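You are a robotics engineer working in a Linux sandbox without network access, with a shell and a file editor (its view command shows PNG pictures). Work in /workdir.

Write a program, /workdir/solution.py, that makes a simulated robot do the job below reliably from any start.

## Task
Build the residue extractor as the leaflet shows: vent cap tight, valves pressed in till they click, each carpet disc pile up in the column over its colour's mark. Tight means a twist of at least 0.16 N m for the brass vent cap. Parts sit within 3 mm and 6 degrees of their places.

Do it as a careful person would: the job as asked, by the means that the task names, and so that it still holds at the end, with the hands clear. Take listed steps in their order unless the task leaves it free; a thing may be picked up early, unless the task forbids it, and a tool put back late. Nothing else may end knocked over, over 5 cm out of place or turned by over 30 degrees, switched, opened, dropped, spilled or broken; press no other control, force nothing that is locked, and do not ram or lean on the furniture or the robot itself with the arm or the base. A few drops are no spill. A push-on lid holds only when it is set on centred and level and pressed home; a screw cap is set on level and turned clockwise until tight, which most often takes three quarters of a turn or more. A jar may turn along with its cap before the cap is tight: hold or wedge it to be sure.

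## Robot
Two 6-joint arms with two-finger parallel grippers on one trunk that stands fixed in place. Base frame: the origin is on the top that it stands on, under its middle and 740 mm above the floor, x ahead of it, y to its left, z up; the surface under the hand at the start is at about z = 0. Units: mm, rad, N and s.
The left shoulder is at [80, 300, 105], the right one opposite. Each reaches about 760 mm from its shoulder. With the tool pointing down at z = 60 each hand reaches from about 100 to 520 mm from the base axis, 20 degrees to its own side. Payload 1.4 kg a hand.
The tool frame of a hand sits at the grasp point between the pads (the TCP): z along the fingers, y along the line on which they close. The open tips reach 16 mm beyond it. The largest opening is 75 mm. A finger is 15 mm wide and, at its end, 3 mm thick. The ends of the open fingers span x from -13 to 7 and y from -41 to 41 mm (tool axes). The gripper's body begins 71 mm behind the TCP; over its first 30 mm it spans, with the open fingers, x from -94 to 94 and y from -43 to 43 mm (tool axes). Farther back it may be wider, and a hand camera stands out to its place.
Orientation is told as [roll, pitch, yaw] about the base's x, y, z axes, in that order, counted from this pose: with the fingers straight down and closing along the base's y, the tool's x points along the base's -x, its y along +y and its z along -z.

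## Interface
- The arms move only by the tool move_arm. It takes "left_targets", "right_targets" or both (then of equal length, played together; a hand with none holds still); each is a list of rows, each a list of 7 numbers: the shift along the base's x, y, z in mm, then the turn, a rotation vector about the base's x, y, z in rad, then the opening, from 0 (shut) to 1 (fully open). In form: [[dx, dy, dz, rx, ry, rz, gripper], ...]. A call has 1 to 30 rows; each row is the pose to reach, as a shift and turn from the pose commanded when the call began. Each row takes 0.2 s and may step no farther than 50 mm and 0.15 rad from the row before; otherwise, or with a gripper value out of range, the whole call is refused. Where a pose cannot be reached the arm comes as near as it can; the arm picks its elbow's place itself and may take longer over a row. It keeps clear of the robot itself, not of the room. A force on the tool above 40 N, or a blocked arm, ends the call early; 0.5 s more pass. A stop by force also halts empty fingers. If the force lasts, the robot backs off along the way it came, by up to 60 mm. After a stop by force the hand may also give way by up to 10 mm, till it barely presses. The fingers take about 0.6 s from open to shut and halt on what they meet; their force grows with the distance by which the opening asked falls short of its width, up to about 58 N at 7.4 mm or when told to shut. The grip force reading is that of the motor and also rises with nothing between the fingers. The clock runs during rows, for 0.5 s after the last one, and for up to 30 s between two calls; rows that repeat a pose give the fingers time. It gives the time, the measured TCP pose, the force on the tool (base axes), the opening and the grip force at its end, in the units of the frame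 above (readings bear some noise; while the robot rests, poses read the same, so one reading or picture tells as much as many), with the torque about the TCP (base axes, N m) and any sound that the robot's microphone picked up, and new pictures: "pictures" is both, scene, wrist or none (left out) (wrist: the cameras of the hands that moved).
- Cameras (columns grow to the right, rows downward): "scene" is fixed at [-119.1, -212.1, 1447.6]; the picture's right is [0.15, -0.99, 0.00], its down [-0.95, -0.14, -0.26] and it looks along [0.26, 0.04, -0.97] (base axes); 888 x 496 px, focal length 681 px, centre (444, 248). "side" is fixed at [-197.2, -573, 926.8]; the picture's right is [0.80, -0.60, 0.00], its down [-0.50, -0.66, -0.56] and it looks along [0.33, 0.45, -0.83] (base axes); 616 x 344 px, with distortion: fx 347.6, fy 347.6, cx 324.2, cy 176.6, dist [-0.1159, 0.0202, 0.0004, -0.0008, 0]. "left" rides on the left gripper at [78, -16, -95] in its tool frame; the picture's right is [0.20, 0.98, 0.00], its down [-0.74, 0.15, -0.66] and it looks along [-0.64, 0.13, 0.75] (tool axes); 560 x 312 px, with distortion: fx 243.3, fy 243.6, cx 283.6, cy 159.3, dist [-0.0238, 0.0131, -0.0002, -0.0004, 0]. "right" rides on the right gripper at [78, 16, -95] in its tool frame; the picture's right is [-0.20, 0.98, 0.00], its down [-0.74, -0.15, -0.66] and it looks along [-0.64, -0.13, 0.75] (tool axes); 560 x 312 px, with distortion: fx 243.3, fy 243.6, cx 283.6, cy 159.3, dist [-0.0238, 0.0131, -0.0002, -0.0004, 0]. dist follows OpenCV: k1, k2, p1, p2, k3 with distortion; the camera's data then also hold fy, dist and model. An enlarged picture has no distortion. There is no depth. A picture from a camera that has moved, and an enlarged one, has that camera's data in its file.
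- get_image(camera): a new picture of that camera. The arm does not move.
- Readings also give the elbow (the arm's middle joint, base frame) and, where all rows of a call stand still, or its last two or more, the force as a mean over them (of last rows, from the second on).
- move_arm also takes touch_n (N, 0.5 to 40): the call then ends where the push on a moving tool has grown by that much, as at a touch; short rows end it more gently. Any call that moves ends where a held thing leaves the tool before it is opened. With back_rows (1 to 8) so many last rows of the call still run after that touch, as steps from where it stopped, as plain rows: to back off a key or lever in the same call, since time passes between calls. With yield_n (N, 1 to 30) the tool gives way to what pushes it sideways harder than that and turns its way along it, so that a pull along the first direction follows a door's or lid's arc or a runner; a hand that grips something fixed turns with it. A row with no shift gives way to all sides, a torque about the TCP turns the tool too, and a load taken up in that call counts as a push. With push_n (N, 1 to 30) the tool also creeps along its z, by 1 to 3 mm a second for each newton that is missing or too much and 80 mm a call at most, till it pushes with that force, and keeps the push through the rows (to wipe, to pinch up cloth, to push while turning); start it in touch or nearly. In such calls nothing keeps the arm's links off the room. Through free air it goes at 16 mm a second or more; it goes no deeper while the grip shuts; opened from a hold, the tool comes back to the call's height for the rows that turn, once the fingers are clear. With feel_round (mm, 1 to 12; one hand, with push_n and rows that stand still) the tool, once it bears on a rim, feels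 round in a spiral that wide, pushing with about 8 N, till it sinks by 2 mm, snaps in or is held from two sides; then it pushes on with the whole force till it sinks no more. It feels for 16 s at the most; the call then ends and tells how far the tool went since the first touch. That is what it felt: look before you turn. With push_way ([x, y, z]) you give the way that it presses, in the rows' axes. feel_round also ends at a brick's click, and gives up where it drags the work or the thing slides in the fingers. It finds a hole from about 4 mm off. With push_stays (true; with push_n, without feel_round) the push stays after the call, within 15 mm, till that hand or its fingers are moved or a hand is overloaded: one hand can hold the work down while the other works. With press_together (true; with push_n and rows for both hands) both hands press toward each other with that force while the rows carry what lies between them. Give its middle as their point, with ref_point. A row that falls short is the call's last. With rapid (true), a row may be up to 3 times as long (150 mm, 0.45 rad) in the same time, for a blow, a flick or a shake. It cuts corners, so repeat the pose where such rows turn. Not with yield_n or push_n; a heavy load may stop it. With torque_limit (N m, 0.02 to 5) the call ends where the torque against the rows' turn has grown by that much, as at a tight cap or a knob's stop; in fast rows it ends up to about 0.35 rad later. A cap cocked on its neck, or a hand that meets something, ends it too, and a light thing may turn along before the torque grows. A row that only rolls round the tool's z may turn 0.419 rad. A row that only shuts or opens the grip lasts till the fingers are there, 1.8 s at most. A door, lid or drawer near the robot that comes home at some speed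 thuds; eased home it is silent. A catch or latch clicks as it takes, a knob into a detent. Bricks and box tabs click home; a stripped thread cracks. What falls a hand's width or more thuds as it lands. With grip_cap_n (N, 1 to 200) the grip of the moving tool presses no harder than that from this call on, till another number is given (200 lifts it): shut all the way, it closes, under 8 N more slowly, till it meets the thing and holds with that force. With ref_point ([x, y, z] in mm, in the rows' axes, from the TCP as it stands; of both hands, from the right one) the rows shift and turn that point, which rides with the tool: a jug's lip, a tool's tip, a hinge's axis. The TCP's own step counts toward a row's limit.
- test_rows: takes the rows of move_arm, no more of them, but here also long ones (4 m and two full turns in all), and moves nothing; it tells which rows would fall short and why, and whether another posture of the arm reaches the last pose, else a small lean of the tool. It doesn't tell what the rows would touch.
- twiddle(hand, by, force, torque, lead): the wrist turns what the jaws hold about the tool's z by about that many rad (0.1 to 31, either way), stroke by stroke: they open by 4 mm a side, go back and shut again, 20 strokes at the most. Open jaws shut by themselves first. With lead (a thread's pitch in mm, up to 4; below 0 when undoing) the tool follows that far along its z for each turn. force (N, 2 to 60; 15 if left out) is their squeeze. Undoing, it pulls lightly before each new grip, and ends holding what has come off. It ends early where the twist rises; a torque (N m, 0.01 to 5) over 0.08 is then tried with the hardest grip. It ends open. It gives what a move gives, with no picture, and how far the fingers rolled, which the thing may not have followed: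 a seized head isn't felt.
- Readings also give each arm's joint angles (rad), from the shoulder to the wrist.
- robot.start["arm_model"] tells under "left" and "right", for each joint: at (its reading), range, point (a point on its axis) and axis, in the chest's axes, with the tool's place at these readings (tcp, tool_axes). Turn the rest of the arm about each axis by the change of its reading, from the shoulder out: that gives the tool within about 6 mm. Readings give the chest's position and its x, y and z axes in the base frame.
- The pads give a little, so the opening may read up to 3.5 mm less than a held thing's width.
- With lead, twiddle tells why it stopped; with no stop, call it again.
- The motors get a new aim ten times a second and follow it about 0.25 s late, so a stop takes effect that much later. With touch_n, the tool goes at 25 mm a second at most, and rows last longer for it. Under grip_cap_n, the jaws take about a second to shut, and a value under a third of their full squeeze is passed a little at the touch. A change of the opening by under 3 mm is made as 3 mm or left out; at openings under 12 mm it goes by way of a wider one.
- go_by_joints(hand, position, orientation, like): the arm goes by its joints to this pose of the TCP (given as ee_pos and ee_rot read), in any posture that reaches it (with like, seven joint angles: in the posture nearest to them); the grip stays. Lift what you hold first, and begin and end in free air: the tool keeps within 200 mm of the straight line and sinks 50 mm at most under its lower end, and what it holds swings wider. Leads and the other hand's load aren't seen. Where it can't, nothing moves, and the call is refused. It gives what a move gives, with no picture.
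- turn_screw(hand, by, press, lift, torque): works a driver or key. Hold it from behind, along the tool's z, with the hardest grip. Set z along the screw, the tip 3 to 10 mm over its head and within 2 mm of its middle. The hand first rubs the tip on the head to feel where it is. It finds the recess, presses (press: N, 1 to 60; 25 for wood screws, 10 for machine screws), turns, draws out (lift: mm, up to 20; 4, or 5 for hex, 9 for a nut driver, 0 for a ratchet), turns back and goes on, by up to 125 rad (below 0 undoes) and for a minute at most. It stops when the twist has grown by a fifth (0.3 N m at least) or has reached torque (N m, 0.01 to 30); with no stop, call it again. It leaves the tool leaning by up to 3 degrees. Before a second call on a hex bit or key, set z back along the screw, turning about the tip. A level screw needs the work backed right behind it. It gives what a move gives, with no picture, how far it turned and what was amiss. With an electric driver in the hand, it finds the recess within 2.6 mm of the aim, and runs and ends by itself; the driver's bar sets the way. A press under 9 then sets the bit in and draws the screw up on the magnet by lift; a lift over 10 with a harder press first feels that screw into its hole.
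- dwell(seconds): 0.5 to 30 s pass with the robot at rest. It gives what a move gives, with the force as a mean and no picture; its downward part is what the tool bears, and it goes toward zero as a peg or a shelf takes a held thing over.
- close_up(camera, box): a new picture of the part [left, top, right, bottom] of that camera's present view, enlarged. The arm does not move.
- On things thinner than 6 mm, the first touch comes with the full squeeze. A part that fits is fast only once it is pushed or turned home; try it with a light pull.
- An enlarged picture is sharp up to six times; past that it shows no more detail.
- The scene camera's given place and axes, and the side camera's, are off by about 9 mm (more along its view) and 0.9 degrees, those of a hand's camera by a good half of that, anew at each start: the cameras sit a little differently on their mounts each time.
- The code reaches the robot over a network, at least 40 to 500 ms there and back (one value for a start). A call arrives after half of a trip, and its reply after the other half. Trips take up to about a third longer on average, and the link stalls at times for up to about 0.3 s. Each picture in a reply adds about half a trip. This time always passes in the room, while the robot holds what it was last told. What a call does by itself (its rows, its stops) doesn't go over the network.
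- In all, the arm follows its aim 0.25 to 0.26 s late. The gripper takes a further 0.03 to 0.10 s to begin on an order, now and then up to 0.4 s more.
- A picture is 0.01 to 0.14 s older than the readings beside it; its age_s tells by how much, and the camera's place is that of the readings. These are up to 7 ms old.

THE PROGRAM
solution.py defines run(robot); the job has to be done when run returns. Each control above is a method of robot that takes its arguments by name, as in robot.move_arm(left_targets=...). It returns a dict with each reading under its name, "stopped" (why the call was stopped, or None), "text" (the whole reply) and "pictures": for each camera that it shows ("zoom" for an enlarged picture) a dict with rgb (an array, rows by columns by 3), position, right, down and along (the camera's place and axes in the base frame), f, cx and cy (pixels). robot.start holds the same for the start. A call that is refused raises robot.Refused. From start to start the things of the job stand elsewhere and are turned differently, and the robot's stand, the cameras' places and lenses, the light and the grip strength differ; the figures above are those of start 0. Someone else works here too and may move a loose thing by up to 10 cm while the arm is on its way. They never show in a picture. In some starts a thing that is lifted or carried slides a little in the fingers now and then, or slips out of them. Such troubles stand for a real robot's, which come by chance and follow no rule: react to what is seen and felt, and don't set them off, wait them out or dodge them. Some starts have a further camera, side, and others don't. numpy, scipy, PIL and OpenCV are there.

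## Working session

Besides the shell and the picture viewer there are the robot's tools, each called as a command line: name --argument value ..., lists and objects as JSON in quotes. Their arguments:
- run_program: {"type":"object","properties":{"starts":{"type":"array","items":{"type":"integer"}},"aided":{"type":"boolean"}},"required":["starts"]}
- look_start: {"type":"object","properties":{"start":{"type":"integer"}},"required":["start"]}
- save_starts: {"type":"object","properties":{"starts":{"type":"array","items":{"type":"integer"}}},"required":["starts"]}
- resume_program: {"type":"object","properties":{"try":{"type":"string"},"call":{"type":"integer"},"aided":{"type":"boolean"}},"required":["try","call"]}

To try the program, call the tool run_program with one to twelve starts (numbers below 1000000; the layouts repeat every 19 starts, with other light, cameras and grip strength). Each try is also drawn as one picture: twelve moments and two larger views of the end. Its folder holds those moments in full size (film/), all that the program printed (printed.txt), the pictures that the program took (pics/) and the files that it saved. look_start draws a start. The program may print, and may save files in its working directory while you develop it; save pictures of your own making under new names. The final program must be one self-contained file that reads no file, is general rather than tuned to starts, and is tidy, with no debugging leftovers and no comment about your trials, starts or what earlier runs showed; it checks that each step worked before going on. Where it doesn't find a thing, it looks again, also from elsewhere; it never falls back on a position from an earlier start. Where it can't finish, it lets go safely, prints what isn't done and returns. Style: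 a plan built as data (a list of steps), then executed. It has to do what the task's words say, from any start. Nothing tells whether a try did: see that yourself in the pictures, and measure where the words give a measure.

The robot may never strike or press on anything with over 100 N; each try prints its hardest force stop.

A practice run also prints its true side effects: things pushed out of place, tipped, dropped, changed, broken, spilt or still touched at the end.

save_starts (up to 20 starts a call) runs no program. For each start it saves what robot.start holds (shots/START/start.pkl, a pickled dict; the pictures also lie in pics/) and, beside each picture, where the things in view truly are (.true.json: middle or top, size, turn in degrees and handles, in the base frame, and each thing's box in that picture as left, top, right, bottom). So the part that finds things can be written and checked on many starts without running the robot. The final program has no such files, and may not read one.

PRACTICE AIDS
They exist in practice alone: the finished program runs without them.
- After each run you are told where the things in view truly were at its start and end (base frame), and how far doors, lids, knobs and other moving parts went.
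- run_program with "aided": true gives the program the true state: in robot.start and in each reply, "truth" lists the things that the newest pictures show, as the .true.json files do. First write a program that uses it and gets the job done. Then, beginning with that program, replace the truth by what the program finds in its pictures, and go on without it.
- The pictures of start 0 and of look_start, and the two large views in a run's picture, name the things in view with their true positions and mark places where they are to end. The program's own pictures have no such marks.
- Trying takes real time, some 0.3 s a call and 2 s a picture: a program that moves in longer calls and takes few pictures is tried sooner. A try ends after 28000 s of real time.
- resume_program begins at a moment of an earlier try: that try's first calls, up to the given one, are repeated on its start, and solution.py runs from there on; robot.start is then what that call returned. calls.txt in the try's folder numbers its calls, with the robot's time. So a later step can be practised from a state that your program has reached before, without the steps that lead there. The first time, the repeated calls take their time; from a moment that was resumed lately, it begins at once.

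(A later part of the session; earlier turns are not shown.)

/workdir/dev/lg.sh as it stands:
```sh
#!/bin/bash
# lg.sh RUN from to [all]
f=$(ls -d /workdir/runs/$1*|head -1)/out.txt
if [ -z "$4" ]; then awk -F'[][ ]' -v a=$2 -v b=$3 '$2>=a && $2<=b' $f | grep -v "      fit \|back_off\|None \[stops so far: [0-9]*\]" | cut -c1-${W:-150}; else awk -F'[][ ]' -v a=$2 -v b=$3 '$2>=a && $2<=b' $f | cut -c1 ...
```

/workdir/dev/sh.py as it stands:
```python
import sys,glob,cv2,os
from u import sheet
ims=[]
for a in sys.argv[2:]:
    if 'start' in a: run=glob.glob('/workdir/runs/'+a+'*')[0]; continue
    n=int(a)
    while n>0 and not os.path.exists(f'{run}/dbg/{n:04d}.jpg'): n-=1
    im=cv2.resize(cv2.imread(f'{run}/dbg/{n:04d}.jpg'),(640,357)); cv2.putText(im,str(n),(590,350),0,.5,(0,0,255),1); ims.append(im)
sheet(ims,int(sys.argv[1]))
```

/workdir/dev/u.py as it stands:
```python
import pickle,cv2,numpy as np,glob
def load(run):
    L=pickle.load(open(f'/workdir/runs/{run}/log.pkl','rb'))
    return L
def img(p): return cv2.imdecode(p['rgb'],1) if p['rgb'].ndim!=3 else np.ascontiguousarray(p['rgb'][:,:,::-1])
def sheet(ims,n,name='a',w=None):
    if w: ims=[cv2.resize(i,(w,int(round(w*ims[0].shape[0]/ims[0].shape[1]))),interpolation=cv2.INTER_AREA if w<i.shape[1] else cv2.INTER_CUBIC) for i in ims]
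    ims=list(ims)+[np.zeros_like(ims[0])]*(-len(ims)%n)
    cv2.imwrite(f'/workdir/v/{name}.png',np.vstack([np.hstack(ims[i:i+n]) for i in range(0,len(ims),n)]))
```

```bash
cd /workdir/dev; for r in 033_start311:1584:1650 030_start276:1638:1700 030_start273:1321:1366 032_start288:3020:3067 033_start321:1366:1410 030_start281:1159:1193; do IFS=: read a b c <<< "$r"; echo $a; W=130 ./lg.sh $a $b $c | grep "NOFIT.* disc\|watchers" | head -7; done; cat src/p4_vision.py 2>/dev/null | head -0; sed -n 1,400p ../src/p4_vision.py
```

```text
033_start311
[1627 1747s]   watchers [right left] [-0.46  0.78  0.41]
[1629 1747s]       NOFIT left disc m 0.29/0.33 n 98 sur 4 3.5px [ 0.8  0.3  2.   0.7  0.1 -0. ]
[1635 1753s]       NOFIT left disc m 0.27/0.41 n 116 sur 9 5.5px [-0.3  0.2 -4.4 -0.8 -0.7  0.1]
[1641 1758s]       NOFIT left disc m 0.28/0.39 n 113 sur 10 5.5px [ 0.2  0.3 -3.8 -0.4 -0.3  0. ]
[1645 1761s]       NOFIT left disc m 0.32/0.41 n 118 sur 18 5.6px [ 0.3  0.4 -4.7 -0.6 -0.3  0. ]
[1649 1764s]       NOFIT left disc m 0.29/0.39 n 119 sur 20 5.5px [ 0.3  0.3 -4.8 -0.6 -0.2  0. ]
030_start276
[1664 2199s]   watchers [left scene side] [-0.44 -0.09  0.89]
[1684 2219s]       NOFIT scene disc m 0.23/0.51 n 43 sur 1 3.8px [-0.2  0.5  0.1 -0.2 -0.1  0. ]
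[1699 2235s]       NOFIT scene disc m 0.12/0.44 n 48 sur 1 3.7px [-0.4  0.3  0.1 -0.2 -0.1 -0. ]
030_start273
[1340 2440s]   watchers [right left] [-0.17  0.9   0.41]
[1342 2440s]       NOFIT right disc m 0.32/0.35 n 93 sur 0 3.3px [ 0.1 -0.   0.2  0.3 -0.2  0. ]
[1342 2440s]       NOFIT left disc m 0.22/0.24 n 72 sur 1 3.3px [-1.6 -1.4  1.4  0.5 -0.8 -0. ]
[1344 2440s]       NOFIT left disc m 0.21/0.22 n 46 sur 2 2.1px [-3.7 -1.6  1.6 -0.6  0.6  0.1]
[1354 2456s]       NOFIT left disc m 0.26/0.33 n 105 sur 7 4.3px [-3.4 -2.5  3.1 -0.6  1.1 -0. ]
[1359 2462s]       NOFIT left disc m 0.22/0.32 n 123 sur 1 4.3px [-1.  -0.7  0.6 -0.  -0.1 -0. ]
[1362 2466s]       NOFIT left disc m 0.07/0.41 n 20 sur 0 4.3px [ 0.7  0.5 -0.6  0.1 -0.1 -0. ]
032_start288
[3039 2558s]   watchers [left scene side] [ 0.03 -0.24  0.97]
[3042 2558s]       NOFIT side disc m 0.39/0.44 n 31 sur 1 1.8px [-0.4  0.1  0.2 -0.1  0.   0. ]
[3058 2571s]       NOFIT side disc m 0.38/0.60 n 32 sur 1 1.8px [-0.1  0.1 -0.7  0.1  0.   0. ]
033_start321
[1385 1724s]   watchers [right left] [0.14 0.91 0.4 ]
[1399 1735s]       NOFIT left disc m 0.26/0.41 n 133 sur 6 4.3px [ 0.1 -0.8 -3.2 -0.1  0.4 -0.1]
[1403 1738s]       NOFIT left disc m 0.11/0.36 n 118 sur 0 4.3px [ 0.4  0.3  0.4 -0.   0.   0.1]
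[1406 1741s]       NOFIT right disc m 0.38/0.46 n 35 sur 0 5.3px [-0.3 -0.1 -0.1 -0.  -0.   0. ]
030_start281
[1178 1478s]   watchers [right left] [0.15 0.9  0.4 ]
[1186 1483s]       NOFIT left disc m 0.65/0.66 n 134 sur 1 4.3px [-0.3 -0.2 -0.1 -0.   0.1 -0. ]
[1193 1489s]       NOFIT left disc m 0.64/0.66 n 44 sur 1 4.3px [ 0.3  0.1 -0.4  0.5 -0.   0. ]
# ------------------------------------------------------- fitting to pictures

def camera_pose(picture):
    left, _, right = np.linalg.svd(np.c_[picture["right"], picture["down"], picture["along"]])
    return frame(picture["position"], left @ right)


class View:
    """An undistorted picture, and the node of the camera that took it."""

    def __init__(self, picture, camera):
        self.camera, self.focal = camera, float(picture["f"])
        self.centre = np.array([picture["cx"], picture["cy"]]) - 0.5
        image = np.ascontiguousarray(picture["rgb"][:, :, :3])
        self.size = np.array(image.shape[1::-1])
        if "dist" in picture:
            ideal = np.array([[self.focal, 0, self.centre[0]], [0, self.focal, self.centre[1]], [0, 0, 1]])
            real = ideal.copy()
            real[1, 1] = picture["fy"]
            maps = cv2.initUndistortRectifyMap(real, np.array(picture["dist"]), None, ideal,
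                                               image.shape[1::-1], cv2.CV_32FC1)
            image = cv2.remap(image, *maps, cv2.INTER_CUBIC, borderMode=cv2.BORDER_REPLICATE)
        self.image = image
        self.smooth = cv2.GaussianBlur(image.astype(np.float32), (0, 0), 0.8)
        self.levels = {}

    @property
    def eye(self):
        return self.camera.pose[:3, 3]

    @cached_property
    def flattened(self):
        """The view with its light and shade all but evened out, so that colours make the edges."""
        flat = copy(self)
        flat.smooth, flat.levels = self.smooth * (120 / (self.smooth.mean(2, keepdims=True) + 12)) ** 0.8, {}
        return flat

    def project(self, points):
        """Pixels and depths of points."""
        local = carry(inverse(self.camera.pose), points)
        return local[..., :2] / np.maximum(local[..., 2:], 5) * self.focal + self.centre, local[..., 2]

    def rays(self, pixels):
        flat = (np.asarray(pixels, float) - self.centre) / self.focal
        return np.concatenate([flat, np.ones_like(flat[..., :1])], -1) @ self.camera.pose[:3, :3].T

    def inside(self, pixels, border=3):
        return ((pixels > border) & (pixels < self.size - 1 - border)).all(-1)

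    def scale(self, point):
        """Pixels per mm at a point."""
        return self.focal / max(60.0, float(self.project(point)[1]))

    def level(self, shrink):
        """The picture shrunk by a whole factor: colours, edge directions, noise."""
        if shrink not in self.levels:
            small = self.smooth
            if shrink > 1:
                width, height = self.size // shrink
                small = cv2.resize(small[:height * shrink, :width * shrink], (width, height),
                                   interpolation=cv2.INTER_AREA)
                small = cv2.GaussianBlur(small, (0, 0), 0.6)
            gx, gy = (cv2.Sobel(small, -1, *order, scale=1 / 8) for order in ((1, 0), (0, 1)))
            xx, yy, xy = (cv2.transform(g, np.full((1, 3), 1 / 3)) for g in (gx * gx, gy * gy, gx * gy))
            noise = 0.6 + 1.6 * math.sqrt(np.percentile((xx + yy)[::4, ::4], 40))
            ways = np.dstack([xx - yy, 2 * xy]) / (xx + yy + noise ** 2)[..., None]
            self.levels[shrink] = small, cv2.GaussianBlur(ways, (0, 0), 0.8), noise
        return self.levels[shrink]

    def edge_peaks(self, pixels, normals, reach, shrink):
        """Offsets and weights of the edges met along each normal."""
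        image, ways, noise = self.level(shrink)
        half = math.ceil(reach / shrink) + 2
        steps = np.arange(-half, half + 1)
        places = ((pixels + 0.5) / shrink - 0.5)[:, None] + normals[:, None] * steps[:, None]
        along = normals[:, None, ::-1] * [-1.3, 1.3]
        profile = sum(sample(image, places + side * along) for side in (-1, 0, 1)) / 3
        slope = np.sqrt(((profile[:, 2:] - profile[:, :-2]) ** 2).mean(2)) / 2
        before, peak, after = slope[:, :-2], slope[:, 1:-1], slope[:, 2:]
        way = sample(ways, places[:, 2:-2])
        agreement = (way * doubled(normals)[:, None]).sum(2) / (norm(way, axis=2) + 1e-6)
        weights = ((peak >= before) & (peak > after)) * peak ** 2 / (peak ** 2 + noise ** 2)
        weights *= np.clip(2 * agreement - 1, 0, 1) * (0.8 + 0.12 * np.log1p(peak))
        fraction = np.clip(0.5 * (before - after) / (before - 2 * peak + after - 1e-6), -0.5, 0.5)
        return (steps[2:-2] + fraction) * shrink, weights


def sample(image, pixels):
    return cv2.remap(image, pixels.astype(np.float32), None, cv2.INTER_LINEAR,
                     borderMode=cv2.BORDER_REPLICATE)


def doubled(normals):
    """Directions with their angle doubled, so that opposite ones are equal."""
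    x, y = normals[..., 0], normals[..., 1]
    return np.stack([x * x - y * y, 2 * x * y], -1).astype(np.float32)


def shift_scores(ways, pixels, normals, reach):
    """How well the edges agree with the picture at each shift up to the reach."""
    side, corners = 2 * reach + 1, np.round(pixels).astype(int) - reach
    scores = np.zeros((side, side), np.float32)
    if len(pixels):
        low = corners.min(0)
        size = (corners.max(0) - low + side).tolist()
        window = cv2.warpAffine(ways, np.c_[np.eye(2), -low], size, flags=cv2.INTER_NEAREST)
        first, second = cv2.split(window)
        for (x, y), (a, b) in zip((corners - low).tolist(), (doubled(normals) / len(pixels)).tolist()):
            scores += a * first[y:y + side, x:x + side] + b * second[y:y + side, x:x + side]
    return scores


def peaks(scores, count, apart):
    """The highest local maxima of a map as (value, column, row)."""
    top = cv2.dilate(scores, np.ones((2 * apart + 1,) * 2, np.uint8))
    rows, columns = np.nonzero((scores >= top) & (scores > 0))
    order = np.argsort(-scores[rows, columns])[:count]
    return [(float(scores[rows[i], columns[i]]), columns[i], rows[i]) for i in order]


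class Trace:
    """The edges of a shape that a view can see, as points with image normals."""

    def __init__(self, view, shape, pose, blockers, spacing=4.0, most=360, cropped=True):
        self.view, self.pivot = view, carry(pose, shape.middle)
        step = spacing / view.scale(self.pivot)
        points, ways = shape.edges(carry(inverse(pose), view.eye), step)
        points, ways = carry(pose, points), ways @ pose[:3, :3].T
        pixels, depths = view.project(points)
        run = view.project(points + 0.1 * ways)[0] - pixels
        length = norm(run, axis=1)
        framed = view.inside(pixels) if cropped else True
        seen = np.flatnonzero(framed & (depths > 20) & (length * depths > 0.03 * view.focal))
        seen = seen[::1 + len(seen) // (2 * most)]
        seen = seen[~shape.solids.moved(pose).grown(-0.3).hide(points[seen], view.eye)]
        bare = len(seen)
        seen = seen[~blockers.hide(points[seen], view.eye)]
        self.open_share = len(seen) / max(bare, 1)
        self.points, self.pixels = points[seen], pixels[seen]
        self.normals = run[seen, ::-1] * [1, -1] / length[seen, None]

    def __len__(self):
        return len(self.points)

    def offset(self, move):
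        """How far, in mm and on average, a move of the shape shifts its edges in the picture."""
        shifts = self.view.project(carry(move, self.points))[0] - self.pixels
        return np.abs((shifts * self.normals).sum(1)).mean() / self.view.scale(self.pivot)

    def motion(self):
        """Pixel motion of each point with a twist about the pivot (n x 2 x 6)."""
        camera = self.view.camera.pose
        local = carry(inverse(camera), self.points)
        slant = local[:, :2, None] / local[:, 2:, None]
        shift = (camera[:3, :2].T - slant * camera[:3, 2]) * self.view.focal / local[:, 2:, None]
        return np.concatenate([shift, np.cross((self.points - self.pivot)[:, None], shift)], 2)


@dataclass
class Fit:
    """A fitted pose, the information behind it, the mm to a pixel (grain), the spread of its edges,
    and the share of them that were found: of all (support), and in the least found direction (weakest)."""
    pose: np.ndarray
    support: float = 0.0
    count: int = 0
    twist: np.ndarray = None
    information: np.ndarray = None
    pull: np.ndarray = None
    surprise: float = 0.0
    weakest: float = 0.0
    grain: float = 1.0
    spread: float = 1.0

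    @property
    def merit(self):
        return (2 * self.support + self.weakest) / 3 - 0.004 * self.surprise


def rough_twists(trace, prior, count, coarse):
    """Likely starts for a fit, and their blur: a search within the prior."""
    motion = trace.motion()
    centroid = motion.mean(0)
    spread = centroid @ prior @ centroid.T + np.eye(2) * 1e-3
    extent = float(norm(trace.pixels.std(0)))
    reach = 3.2 * math.sqrt(np.linalg.eigvalsh(spread)[1])
    shrink = max(coarse, min(4, round(min(extent / 22, reach / 6))))
    gain = prior @ centroid.T @ np.linalg.inv(spread)
    values, vectors = np.linalg.eigh(prior - gain @ centroid @ prior)
    rest = vectors * np.sqrt(np.maximum(values, 0))
    _, sizes, modes = np.linalg.svd(np.einsum("ni,nij->nj", trace.normals, motion) @ rest, False)
    grids = []
    for size, most in zip(sizes / math.sqrt(len(trace)), (4, 1)):
        steps = min(most, int(2.2 * size / (1.8 * shrink) + 0.4))
        grids.append(np.arange(-steps, steps + 1) * 2.2 / (steps + 0.5))
    reach = int(np.clip(reach / shrink + 1, 2, 70))
    shifts = np.moveaxis(np.mgrid[-reach:reach + 1, -reach:reach + 1][::-1], 0, -1) * shrink
    cost = np.einsum("...i,ij,...j", shifts, np.linalg.inv(spread + np.eye(2) * shrink ** 2), shifts)
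    some, found = slice(None, None, 1 + len(trace) // 110), []
    for mix in itertools.product(*grids):
        twist = rest @ (modes[:2].T @ mix)
        pixels = (trace.pixels[some] + motion[some] @ twist + 0.5) / shrink - 0.5
        scores = shift_scores(trace.view.level(shrink)[1], pixels, trace.normals[some], reach)
        scores *= np.exp(-0.012 * (cost + np.dot(mix, mix))).astype(np.float32)
        found += [(value, shifts[y, x], twist + gain @ shifts[y, x]) for value, x, y in peaks(scores, count, 2)]
    chosen = []
    for value, shift, twist in sorted(found, key=lambda item: -item[0]):
        if all(norm(shift - other) > 2.5 * shrink and value > 0.7 * best for best, other, _ in chosen):
            chosen.append((value, shift, twist))
    return [twist for _, _, twist in chosen[:count]] or [np.zeros(6)], 2.4 * shrink


def refine(view, shape, start, prior, blockers, twist, blur, coarse):
    """Draws the model's edges onto those of the picture, coarse to fine."""
    pivot, stiffness = carry(start, shape.middle), np.linalg.inv(prior)
    finest = max(0.9 * coarse, 0.22 * view.scale(pivot))
    blur = max(blur, 1.5 * finest)
    for width in [*np.geomspace(blur, finest, 1 + math.ceil(math.log(blur / finest) / 0.45)), finest]:
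        trace = Trace(view, shape, nudged(start, twist, pivot), blockers)
        if len(trace) < 12:
            return Fit(start)
        slopes = np.einsum("ni,nij->nj", trace.normals, trace.motion())
        offsets, weights = view.edge_peaks(trace.pixels, trace.normals, 2.5 * width, max(coarse, int(width / 2.2)))
        change = np.zeros(6)
        for _ in range(3):
            at = slopes @ change
            match = weights * np.exp(-0.5 * ((offsets - at[:, None]) / width) ** 2)
            target = (match ** 3 * offsets).sum(1) / ((match ** 3).sum(1) + 1e-12)
            trust = np.minimum(match.max(1), 1)
            weighted = slopes.T * trust / (1.5 * width) ** 2
            information, pull = weighted @ slopes, weighted @ (target - at)
            step = np.linalg.solve(information + stiffness, pull - stiffness @ (twist + change))
            change, pull = change + step, pull - information @ step
        twist = twist + change
    shares = eigh(trace.normals.T * trust @ trace.normals, trace.normals.T @ trace.normals + np.eye(2))[0]
    grain = 1 / view.scale(pivot)
    return Fit(nudged(start, twist, pivot), float(trust.mean()), len(trace), twist, information, pull,
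               float(twist @ stiffness @ twist), float(shares[0]), grain, norm(trace.pixels.std(0)) * grain)


def fit_shape(view, shape, start, prior, blockers, tries=3):
    """The best fit of a shape near a starting pose with the given covariance."""
    view = view.flattened if shape.roughness else view
    trace = Trace(view, shape, start, blockers)
    if len(trace) < 12:
        return Fit(start)
    prior = prior + np.diag([1e-3] * 3 + [1e-7] * 3)
    coarse = max(1, round(shape.roughness * view.scale(trace.pivot)))
    twists, blur = rough_twists(trace, prior, tries, coarse)
    return max((refine(view, shape, start, prior, blockers, twist, blur, coarse) for twist in twists),
               key=lambda fit: fit.merit)


# ------------------------------------------------------------ Kalman filter

class Filter:
    """The joint covariance of the errors of all nodes."""

    def __init__(self):
        self.covariance, self.nodes = np.zeros((0, 0)), []

    def enrol(self, node, count):
        size = len(self.covariance)
        self.covariance = np.pad(self.covariance, (0, count))
        self.nodes.append(node)
        return slice(size, size + count)

    def fade(self, slot, sigmas, keep=0.0):
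        """Keeps a share of what is known of some errors and renews the rest."""
        keep = np.broadcast_to(keep, len(sigmas))
        self.covariance[slot] *= keep[:, None]
        self.covariance[:, slot] *= keep
        self.covariance[slot, slot] += np.diag(np.square(sigmas) * (1 - keep ** 2))

    def loosen(self, slot, sigmas):
        self.covariance[slot, slot] += np.diag(np.square(sigmas))

    def relation(self, node, camera, pivot):
        """How a node moves against a camera with the errors, and that covariance."""
        slopes = node.twists(pivot) - camera.twists(pivot)
        return slopes, slopes @ self.covariance @ slopes.T

    def absorb(self, node, camera, shape, fit, slack=1.0):
        """Takes in a fit that began at the node's present pose; with slack it counts for less."""
        start, eye = node.pose, camera.pose
        pivot = carry(start, shape.middle)
        slopes, prior = self.relation(node, camera, pivot)
        sight = pivot - eye[:3, 3]
        blur = math.hypot(0.11, 0.6 * fit.grain) * slack
        floor = np.diag([blur ** 2] * 3 + [(1.2 * blur / fit.spread) ** 2] * 3)
        floor[:3, :3] += np.outer(sight, sight) * ((0.5 * blur / fit.spread) ** 2 + 0.005 ** 2)
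        soften = np.linalg.inv(np.eye(6) + fit.information @ floor)
        information = soften @ fit.information
        gain = self.covariance @ slopes.T @ np.linalg.inv(np.eye(6) + information @ prior)
        errors = gain @ soften @ (fit.information @ fit.twist + fit.pull)
        self.correct(errors)
        reached = twist_between(start, eye @ inverse(camera.pose) @ node.pose, pivot)
        self.correct(gain @ information @ (slopes @ errors - reached))
        self.covariance -= gain @ information @ slopes @ self.covariance
        self.covariance = (self.covariance + self.covariance.T) / 2

    def correct(self, errors):
        for node in self.nodes:
            node.correct(errors[node.slot])


class Node:
    """An uncertain pose, given relative to a parent node or to the base frame."""

    def __init__(self, estimator, pose, sigmas, parent=None, middle=(0, 0, 0)):
        self.estimator, self.middle = estimator, middle
        self.slot = estimator.enrol(self, 6)
        self.put(pose, sigmas, parent)

    def put(self, pose, sigmas, parent=None):
        """Starts afresh from a pose; the sigmas are along the parent's axes."""
        self.parent, self.sigmas = parent, sigmas
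        self.local = inverse(parent.pose) @ pose if parent else pose
        self.estimator.fade(self.slot, sigmas)

    @property
    def pose(self):
        return self.parent.pose @ self.local if self.parent else self.local

    @property
    def centre(self):
        return carry(self.pose, self.middle)

    def twists(self, point):
        if self.parent:
            slopes, axes = self.parent.twists(point), self.parent.pose[:3, :3]
        else:
            slopes, axes = np.zeros((6, len(self.estimator.covariance))), np.eye(3)
        slopes[:, self.slot] = np.block([[axes, cross_matrix(self.centre - point) @ axes],
                                         [np.zeros((3, 3)), axes]])
        return slopes

    def correct(self, twist):
        self.local = nudged(self.local, twist, carry(self.local, self.middle))


class Wrist:
    """The tool of an arm: its joint readings plus a model of their errors.

    The error of a joint is a sum of five terms: an offset, two that vary with
    the angle, the backlash, and a remainder that is forgotten as the arm moves.
    """

    USUAL = np.array([0.0, 0.4, 1.5, 1.0, 0.0, 0.0])
    SIGMAS = np.radians(np.outer([1.4, 1.3, 0.7, 0.05, 0.16], np.ones(6))).ravel()
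    BACKLASH = math.radians(0.12)

    def __init__(self, estimator, side, joints):
        self.estimator, self.side, self.joints = estimator, side, joints
        self.play, self.weights = np.zeros(6), np.outer([0, 0, 0, -0.6 * self.BACKLASH, 0], np.ones(6))
        self.slot = estimator.enrol(self, 30)
        estimator.fade(self.slot, self.SIGMAS)
        self.correct(np.zeros(30))

    def terms(self, joints):
        away = joints - self.USUAL
        return np.stack(np.broadcast_arrays(1.0, np.sin(away), 1 - np.cos(away), self.play, 1.0), axis=-2)

    def error_at(self, joints):
        return (self.weights * self.terms(joints)).sum(-2)

    def reading_for(self, angles):
        return angles - self.error_at(angles - self.error_at(angles))

    def read(self, joints):
        moved = joints - self.joints
        moved[np.abs(moved) < 0.0004] = 0
        keep = np.ones((5, 6))
        keep[4] = np.exp(-np.sqrt(np.abs(moved) / 0.15 + np.abs(moved).sum() / 3))
        self.estimator.fade(self.slot, self.SIGMAS, keep.ravel())
        self.joints, self.play = joints, np.clip(self.play + moved / self.BACKLASH / 2, -1, 1)
        self.correct((self.weights * (keep - 1)).ravel())

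    def loosen(self):
        self.estimator.loosen(self.slot, self.SIGMAS * np.repeat([0, 0, 0, 0, 1.5], 6))

    def twists(self, point):
        slopes = np.zeros((6, len(self.estimator.covariance)))
        twists = joint_twists(self.side, self.angles, point)
        slopes[:, self.slot] = np.tile(twists, 5) * self.terms(self.joints).ravel()
        return slopes

    def correct(self, errors):
        self.weights = self.weights + errors.reshape(5, 6)
        self.angles = self.joints + self.error_at(self.joints)
        self.pose = tool_pose(self.side, self.angles)
```

```bash
cd /workdir/dev; python sh.py 4 033_start313 1375 1382 1391 1394 033_start311 1629 1635 1645 1649 030_start273 1342 1354 1359 033_start321 1399
```

```text
(no output)
```

View /workdir/v/a.png

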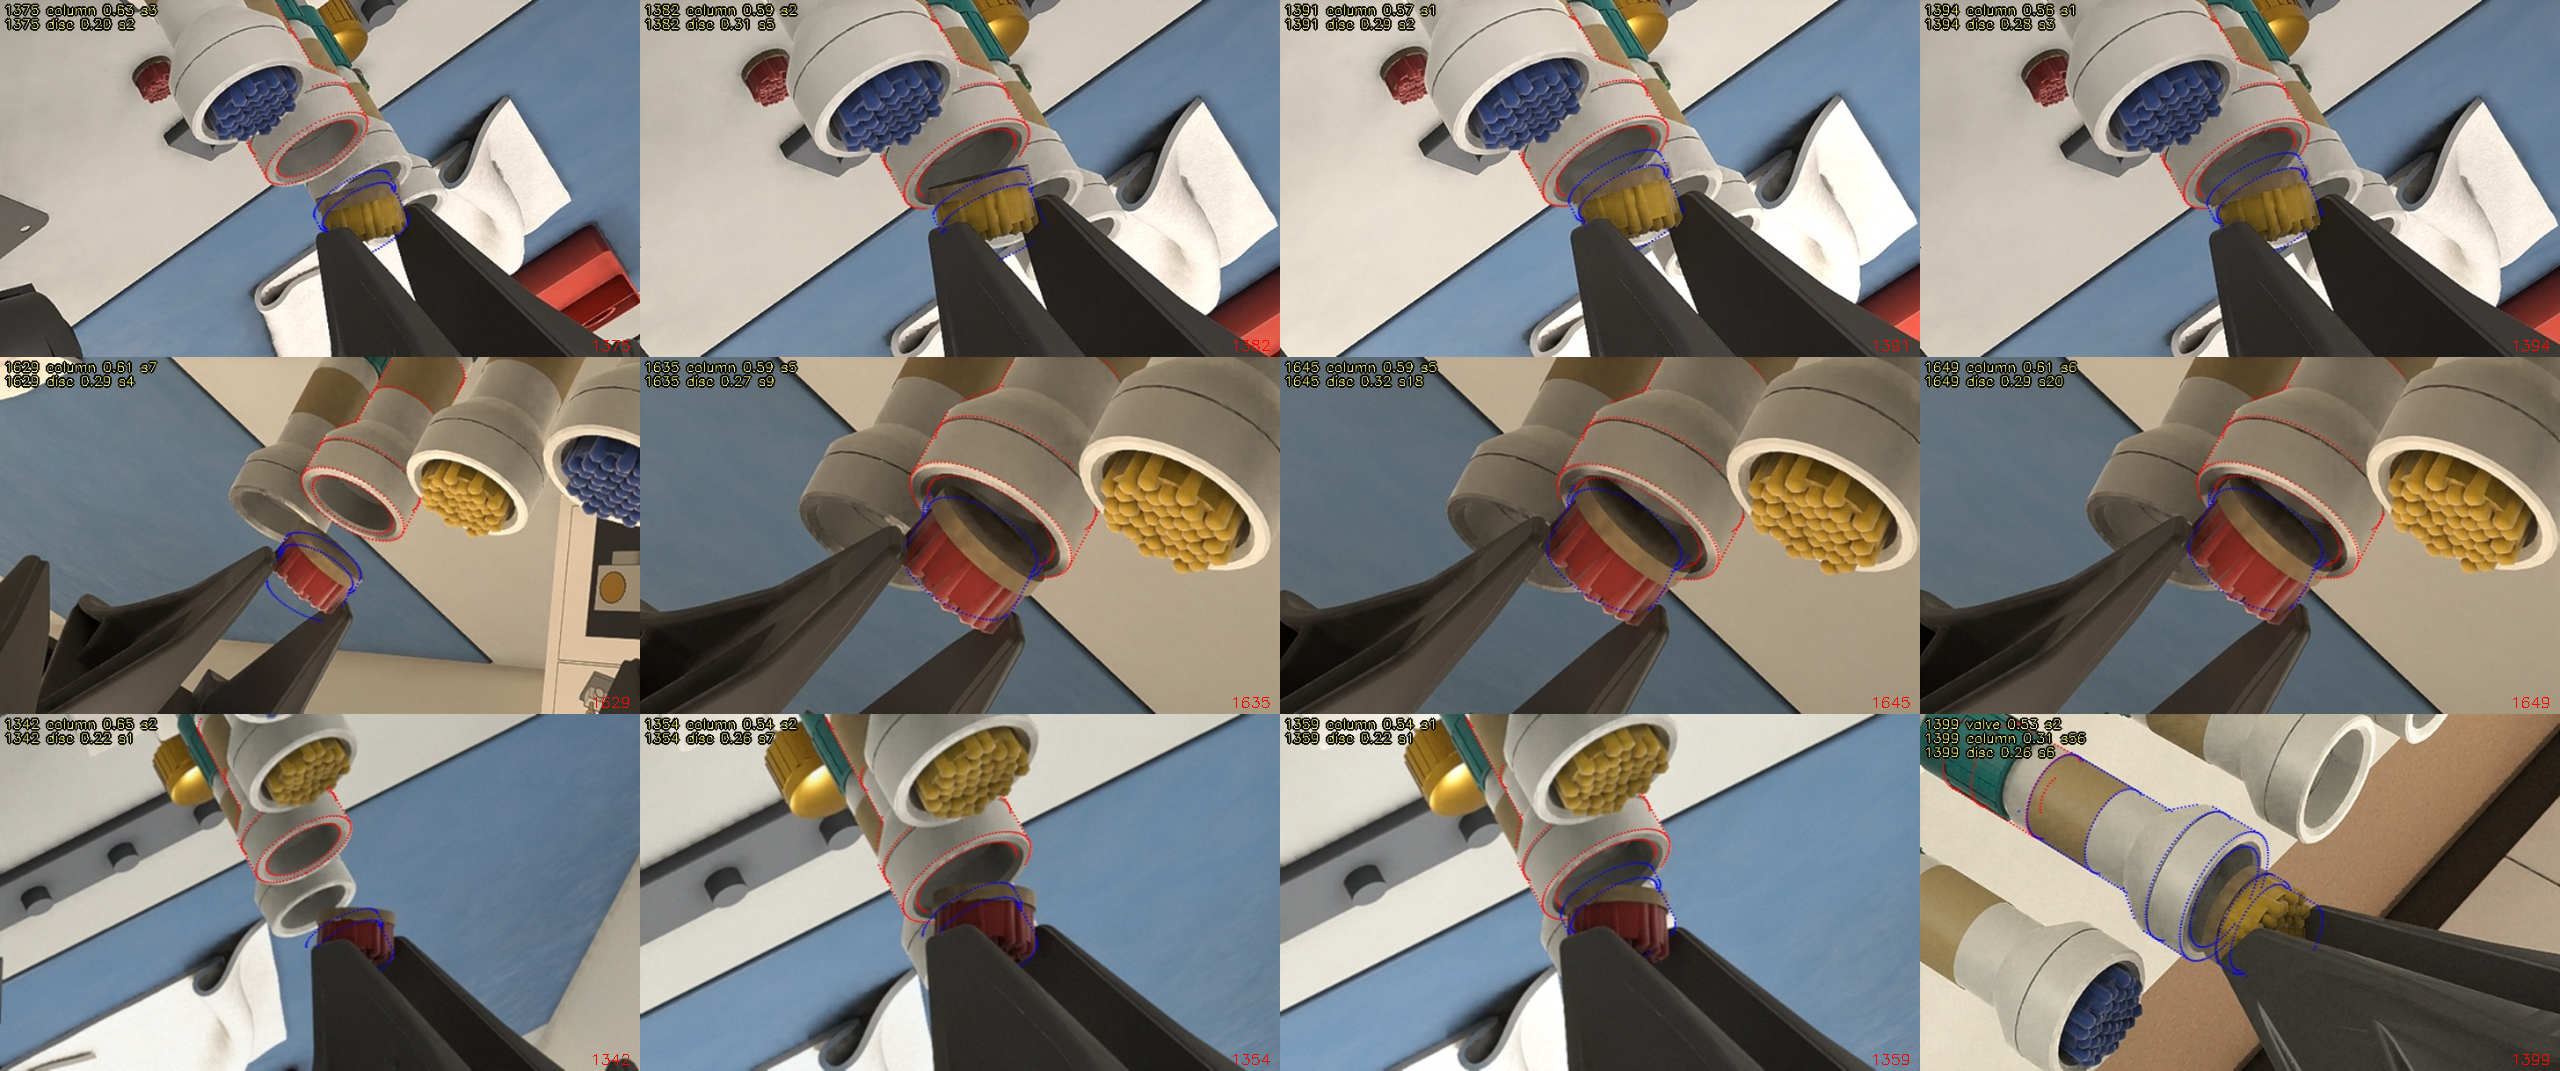

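```bash
cd /workdir/dev; cat d1.py | head -120; cat t144.py; ls ../runs/033_start313/snap | wc -l; ls ../runs/030_start276/snap | head -3
```

```text
import pickle,cv2,numpy as np,glob,time,json,os,traceback,functools
import S
from S import *
from u import sheet
cv2.setNumThreads(1)
np.set_printoptions(suppress=True,linewidth=200,precision=2)
TAP=None
def fmt(x):
    if isinstance(x,(float,np.floating)): return f'{x:.2f}'
    if isinstance(x,S.Thing): return f'{x.kind}@{x.centre.round().astype(int).tolist()}'.replace(' ','')
    if isinstance(x,S.Hand): return x.name
    if isinstance(x,np.ndarray): return str(x.round(2)) if x.size<=7 else (f'T{x[:3,3].round(1)}z{x[:3,2].round(2)}' if x.shape==(4,4) else f'<{x.shape}>')
    if isinstance(x,(list,tuple)): return '['+' '.join(map(fmt,x[:8]))+']'
    if isinstance(x,(str,int,bool,type(None),np.bool_,np.integer)): return str(x)
    return '<'+type(x).__name__+'>'
def say(*a):
    s=' '.join(map(fmt,a))
    if TAP: print(f'[{TAP.n} {TAP.t:.0f}s]',s,file=TAP.out)
    else: print(s)
S.say=say
def draw(v,items,scale=1,im=None):
    if im is None: im=cv2.resize(np.ascontiguousarray(v.image[:,:,::-1]),None,fx=scale,fy=scale,interpolation=cv2.INTER_CUBIC)
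    for it in items:
        sh,T=it[:2]; col=it[2] if len(it)>2 else (0,0,255); bl=it[3] if len(it)>3 else NOTHING
        for p in Trace(v,sh,T,bl,4/scale**.5,2000).pixels: cv2.circle(im,tuple(np.round(((p+.5)*scale-.5)*16).astype(int)),7,col,-1,cv2.LINE_AA,4)
    return im
def label(im,s,y=16,col=(0,255,255)):
    cv2.putText(im,s,(4,y),0,.5,(0,0,0),3); cv2.putText(im,s,(4,y),0,.5,col,1); return im
def truthpose(t):
    n=t['name'].split()[-1]; c=np.array(t['centre']); R=turn(2,np.radians(t['yaw']))
    if n=='valve' or t['tilt']: R=R@turn(1,np.radians(t['tilt']))
    return n,frame(c)@R@frame([0,0,-t['size'][2]/2])
def truth_of(layout): return json.load(open(f'/workdir/shots/{layout%19}/pics/000_scene.true.json'))['things']
class Tap:
    def __init__(s,robot):
        global TAP; TAP=s; s.r=robot; s.start=robot.start; s.Refused=robot.Refused; s.n=0; s.k=0; s.t=0; s.log=[]; s.truth=robot.start.get('truth')
        for d in ('dbg','snap'): os.makedirs(d,exist_ok=True)
        s.out=open('out.txt','w',buffering=1); s.t0=time.time()
    def __getattr__(s,m):
        def f(**k):
            r=getattr(s.r,m)(**k); s.n+=1; s.t=r.get('time_s',s.t); s.last=r; s.log.append((m,k,{a:b for a,b in r.items() if a!='pictures'}))
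            if r.get('truth'): s.truth=r['truth']
            ex=[l for l in r['text'].split('\n') if not l.startswith(('left','right','time_s','chest','head pan','stops so far'))] if m not in('close_up','get_image','test_rows') else []
            if r['stopped'] or ex: say('  !',m,r['stopped'],ex)
            return r
        return f
    def dump(s): say('cpu',time.process_time(),'wall',time.time()-s.t0); pickle.dump(s.log,open('log.pkl','wb'))
S.View.__getstate__=lambda s:{k:v for k,v in s.__dict__.items() if k not in('image','smooth','levels','dbg','flattened')}
S.Cell.__getstate__=lambda s:{k:v for k,v in s.__dict__.items() if k!='robot'}
_pic=S.Cell.picture
def picture(self,name,box=None):
    v=_pic(self,name,box)
    if TAP:
        if not hasattr(TAP,'keep'): cv2.imwrite(f'dbg/{TAP.n:04d}.jpg',v.image[:,:,::-1])
        TAP.k+=1; pickle.dump((self,name,TAP.k),open(f'snap/{TAP.n:04d}.pkl','wb')); v.n=TAP.n; v.name=name
    return v
S.Cell.picture=picture
def rundir(run): return glob.glob(f'/workdir/runs/{run}*')[0]
def snap(run,n):
    d=rundir(run); c,name,k=pickle.load(open(f'{d}/snap/{n:04d}.pkl','rb')); f=sorted((f for f in glob.glob(f'{d}/pics/*.png') if '/000_' not in f),key=lambda f:int(f.split('/')[-1].split('_')[0]))[k-1]
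    p=json.load(open(f[:-3]+'json')); p['rgb']=cv2.imread(f)[:,:,::-1]; v=View(p,c.lenses[name].camera); v.name=name; return c,v
def overlay(view,shape,pose,blockers,text,good):
    if not TAP or not hasattr(view,'n'): return
    if not hasattr(view,'dbg'): view.dbg=None; view.lab=0
    view.dbg=draw(view,[(shape,pose,(0,0,255) if good else (255,0,0),blockers)],728/view.size[0],view.dbg); view.lab+=1
    label(view.dbg,f'{view.n} {text}',16*view.lab); cv2.imwrite(f'dbg/{view.n:04d}.jpg',view.dbg)
_fit=S.Cell.fit; _obs=S.Cell.observe; FITS=[]; STAT=[]
def fit(self,view,thing,*a,**k):
    f=_fit(self,view,thing,*a,**k); FITS.append(f); return f
def observe(self,view,thing,*a,**k):
    FITS.clear(); bl=self.blockers(view,[thing]); cam=view.camera.pose; r=_obs(self,view,thing,*a,**k); n=FITS[0]; w=FITS[-1]; f=w if r and r==w.merit and r!=n.merit else n
    STAT.append((thing.kind,r,f is not n,n.surprise,view.focal,getattr(view,'name','')))
    if f.count:
        overlay(view,thing.shape,view.camera.pose@inverse(cam)@f.pose,bl,f'{thing.kind} {f.merit:.2f} s{f.surprise:.0f}',r>0)
        say('      fit' if r else '      NOFIT',getattr(view,'name',''),thing.kind,f'm {n.merit:.2f}/{w.merit:.2f}{" WIDE" if f is not n else ""} n {f.count} sur {f.surprise:.0f} {1/f.grain:.1f}px',(f.twist*[1,1,1,57.3,57.3,57.3]).round(1))
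    return r
S.Cell.fit=fit; S.Cell.observe=observe
def traced(cls,*names,indent='  ',result=False):
    for name in names:
        def wrap(fn,name=name):
            @functools.wraps(fn)
            def g(self,*a,**k):
                if not result: say(indent+name,*a,*k.values())
                r=fn(self,*a,**k)
                if result: say(indent+name,*a,'->',r)
                return r
            return g
        setattr(cls,name,wrap(getattr(cls,name)))
_s=S.Scout.sightings
def sightings(self,view,kinds,spots):
    f=_s(self,view,kinds,spots)
    for x in sorted(f,key=lambda x:-x.merit)[:8]: overlay(view,SHAPES[x.kind],x.pose,NOTHING,f'{x.kind}? {x.merit:.2f}',x.merit>.48)
    if f: say('    sightings',*[f'{x.kind}{x.merit:.2f}@{carry(x.pose,SHAPES[x.kind].middle)[:2].round().astype(int).tolist()}'.replace(' ','') for x in sorted(f,key=lambda x:-x.merit)[:6]])
    return f
S.Scout.sightings=sightings
traced(S.Scout,'sweep','confirm','examine','inspect','visit'); traced(S.Cell,'face',result=True)
def compare(c,layout):
    for tt in truth_of(layout):
        k,p=truthpose(tt); t=min(c.all_of(k),key=lambda t:norm(t.centre-tt['centre']),default=None)
        if t is None: say('  MISSING',tt['name'],tt['centre']); continue
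        e=t.centre-tt['centre']; a=np.degrees(angle_between(t.pose[:3,2],p[:3,2]))
        say('  BAD' if norm(e)>6 or a>8 else '  ok ',tt['name'],tt['centre'],tt['tilt'],'err',e.round(1),a,'conf',t.confirmed,tint_of(t.pile) if t.pile is not None else '')
def start_number(): return int(os.getcwd().split('start')[-1].split('_')[0])

_ab=S.Filter.absorb
def absorb(self,node,camera,shape,fit,slack=1.):
    if slack>1: say('      group',len(shape.members),f'm {fit.merit:.2f} n {fit.count} sur {fit.surprise:.0f}',(fit.twist*[1,1,1,57.3,57.3,57.3]).round(1))
    return _ab(self,node,camera,shape,fit,slack)
S.Filter.absorb=absorb
traced(S.Scout,'forget')
S.Thing.visits=0
from d1 import *
import sys
run=sys.argv[1]
for n in map(int,sys.argv[2:]):
    c,v=snap(run,n); sc=Scout(c); bl=c.blockers(v,slack=10.)
    kinds=sc.missing(small=True)
    for s in sorted(_s(sc,v,kinds,SPOTS) if False else sc.sightings(v,kinds,SPOTS),key=lambda s:-s.merit)[:8]:
        sh=SHAPES[s.kind]; a=np.arange(0,6.28,.15); ring=np.c_[np.cos(a),np.sin(a),0*a]*(sh.radius+12)+carry(s.pose,sh.middle)*[1,1,0]
        col=colours_at(v,ring,bl)/v.camera.white; t=col/col.mean(1,keepdims=True)
        print(n,v.name,s.kind,round(s.merit,2),carry(s.pose,sh.middle).round(),s.pose[:3,2].round(2),'ring',len(col),np.median(t,0),np.percentile(norm(t-1,axis=1),[25,50,75]),'taken',sc.is_taken(sh,s.pose),sc.is_taken(sh,s.start))
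583
0007.pkl
0008.pkl
0009.pkl
```

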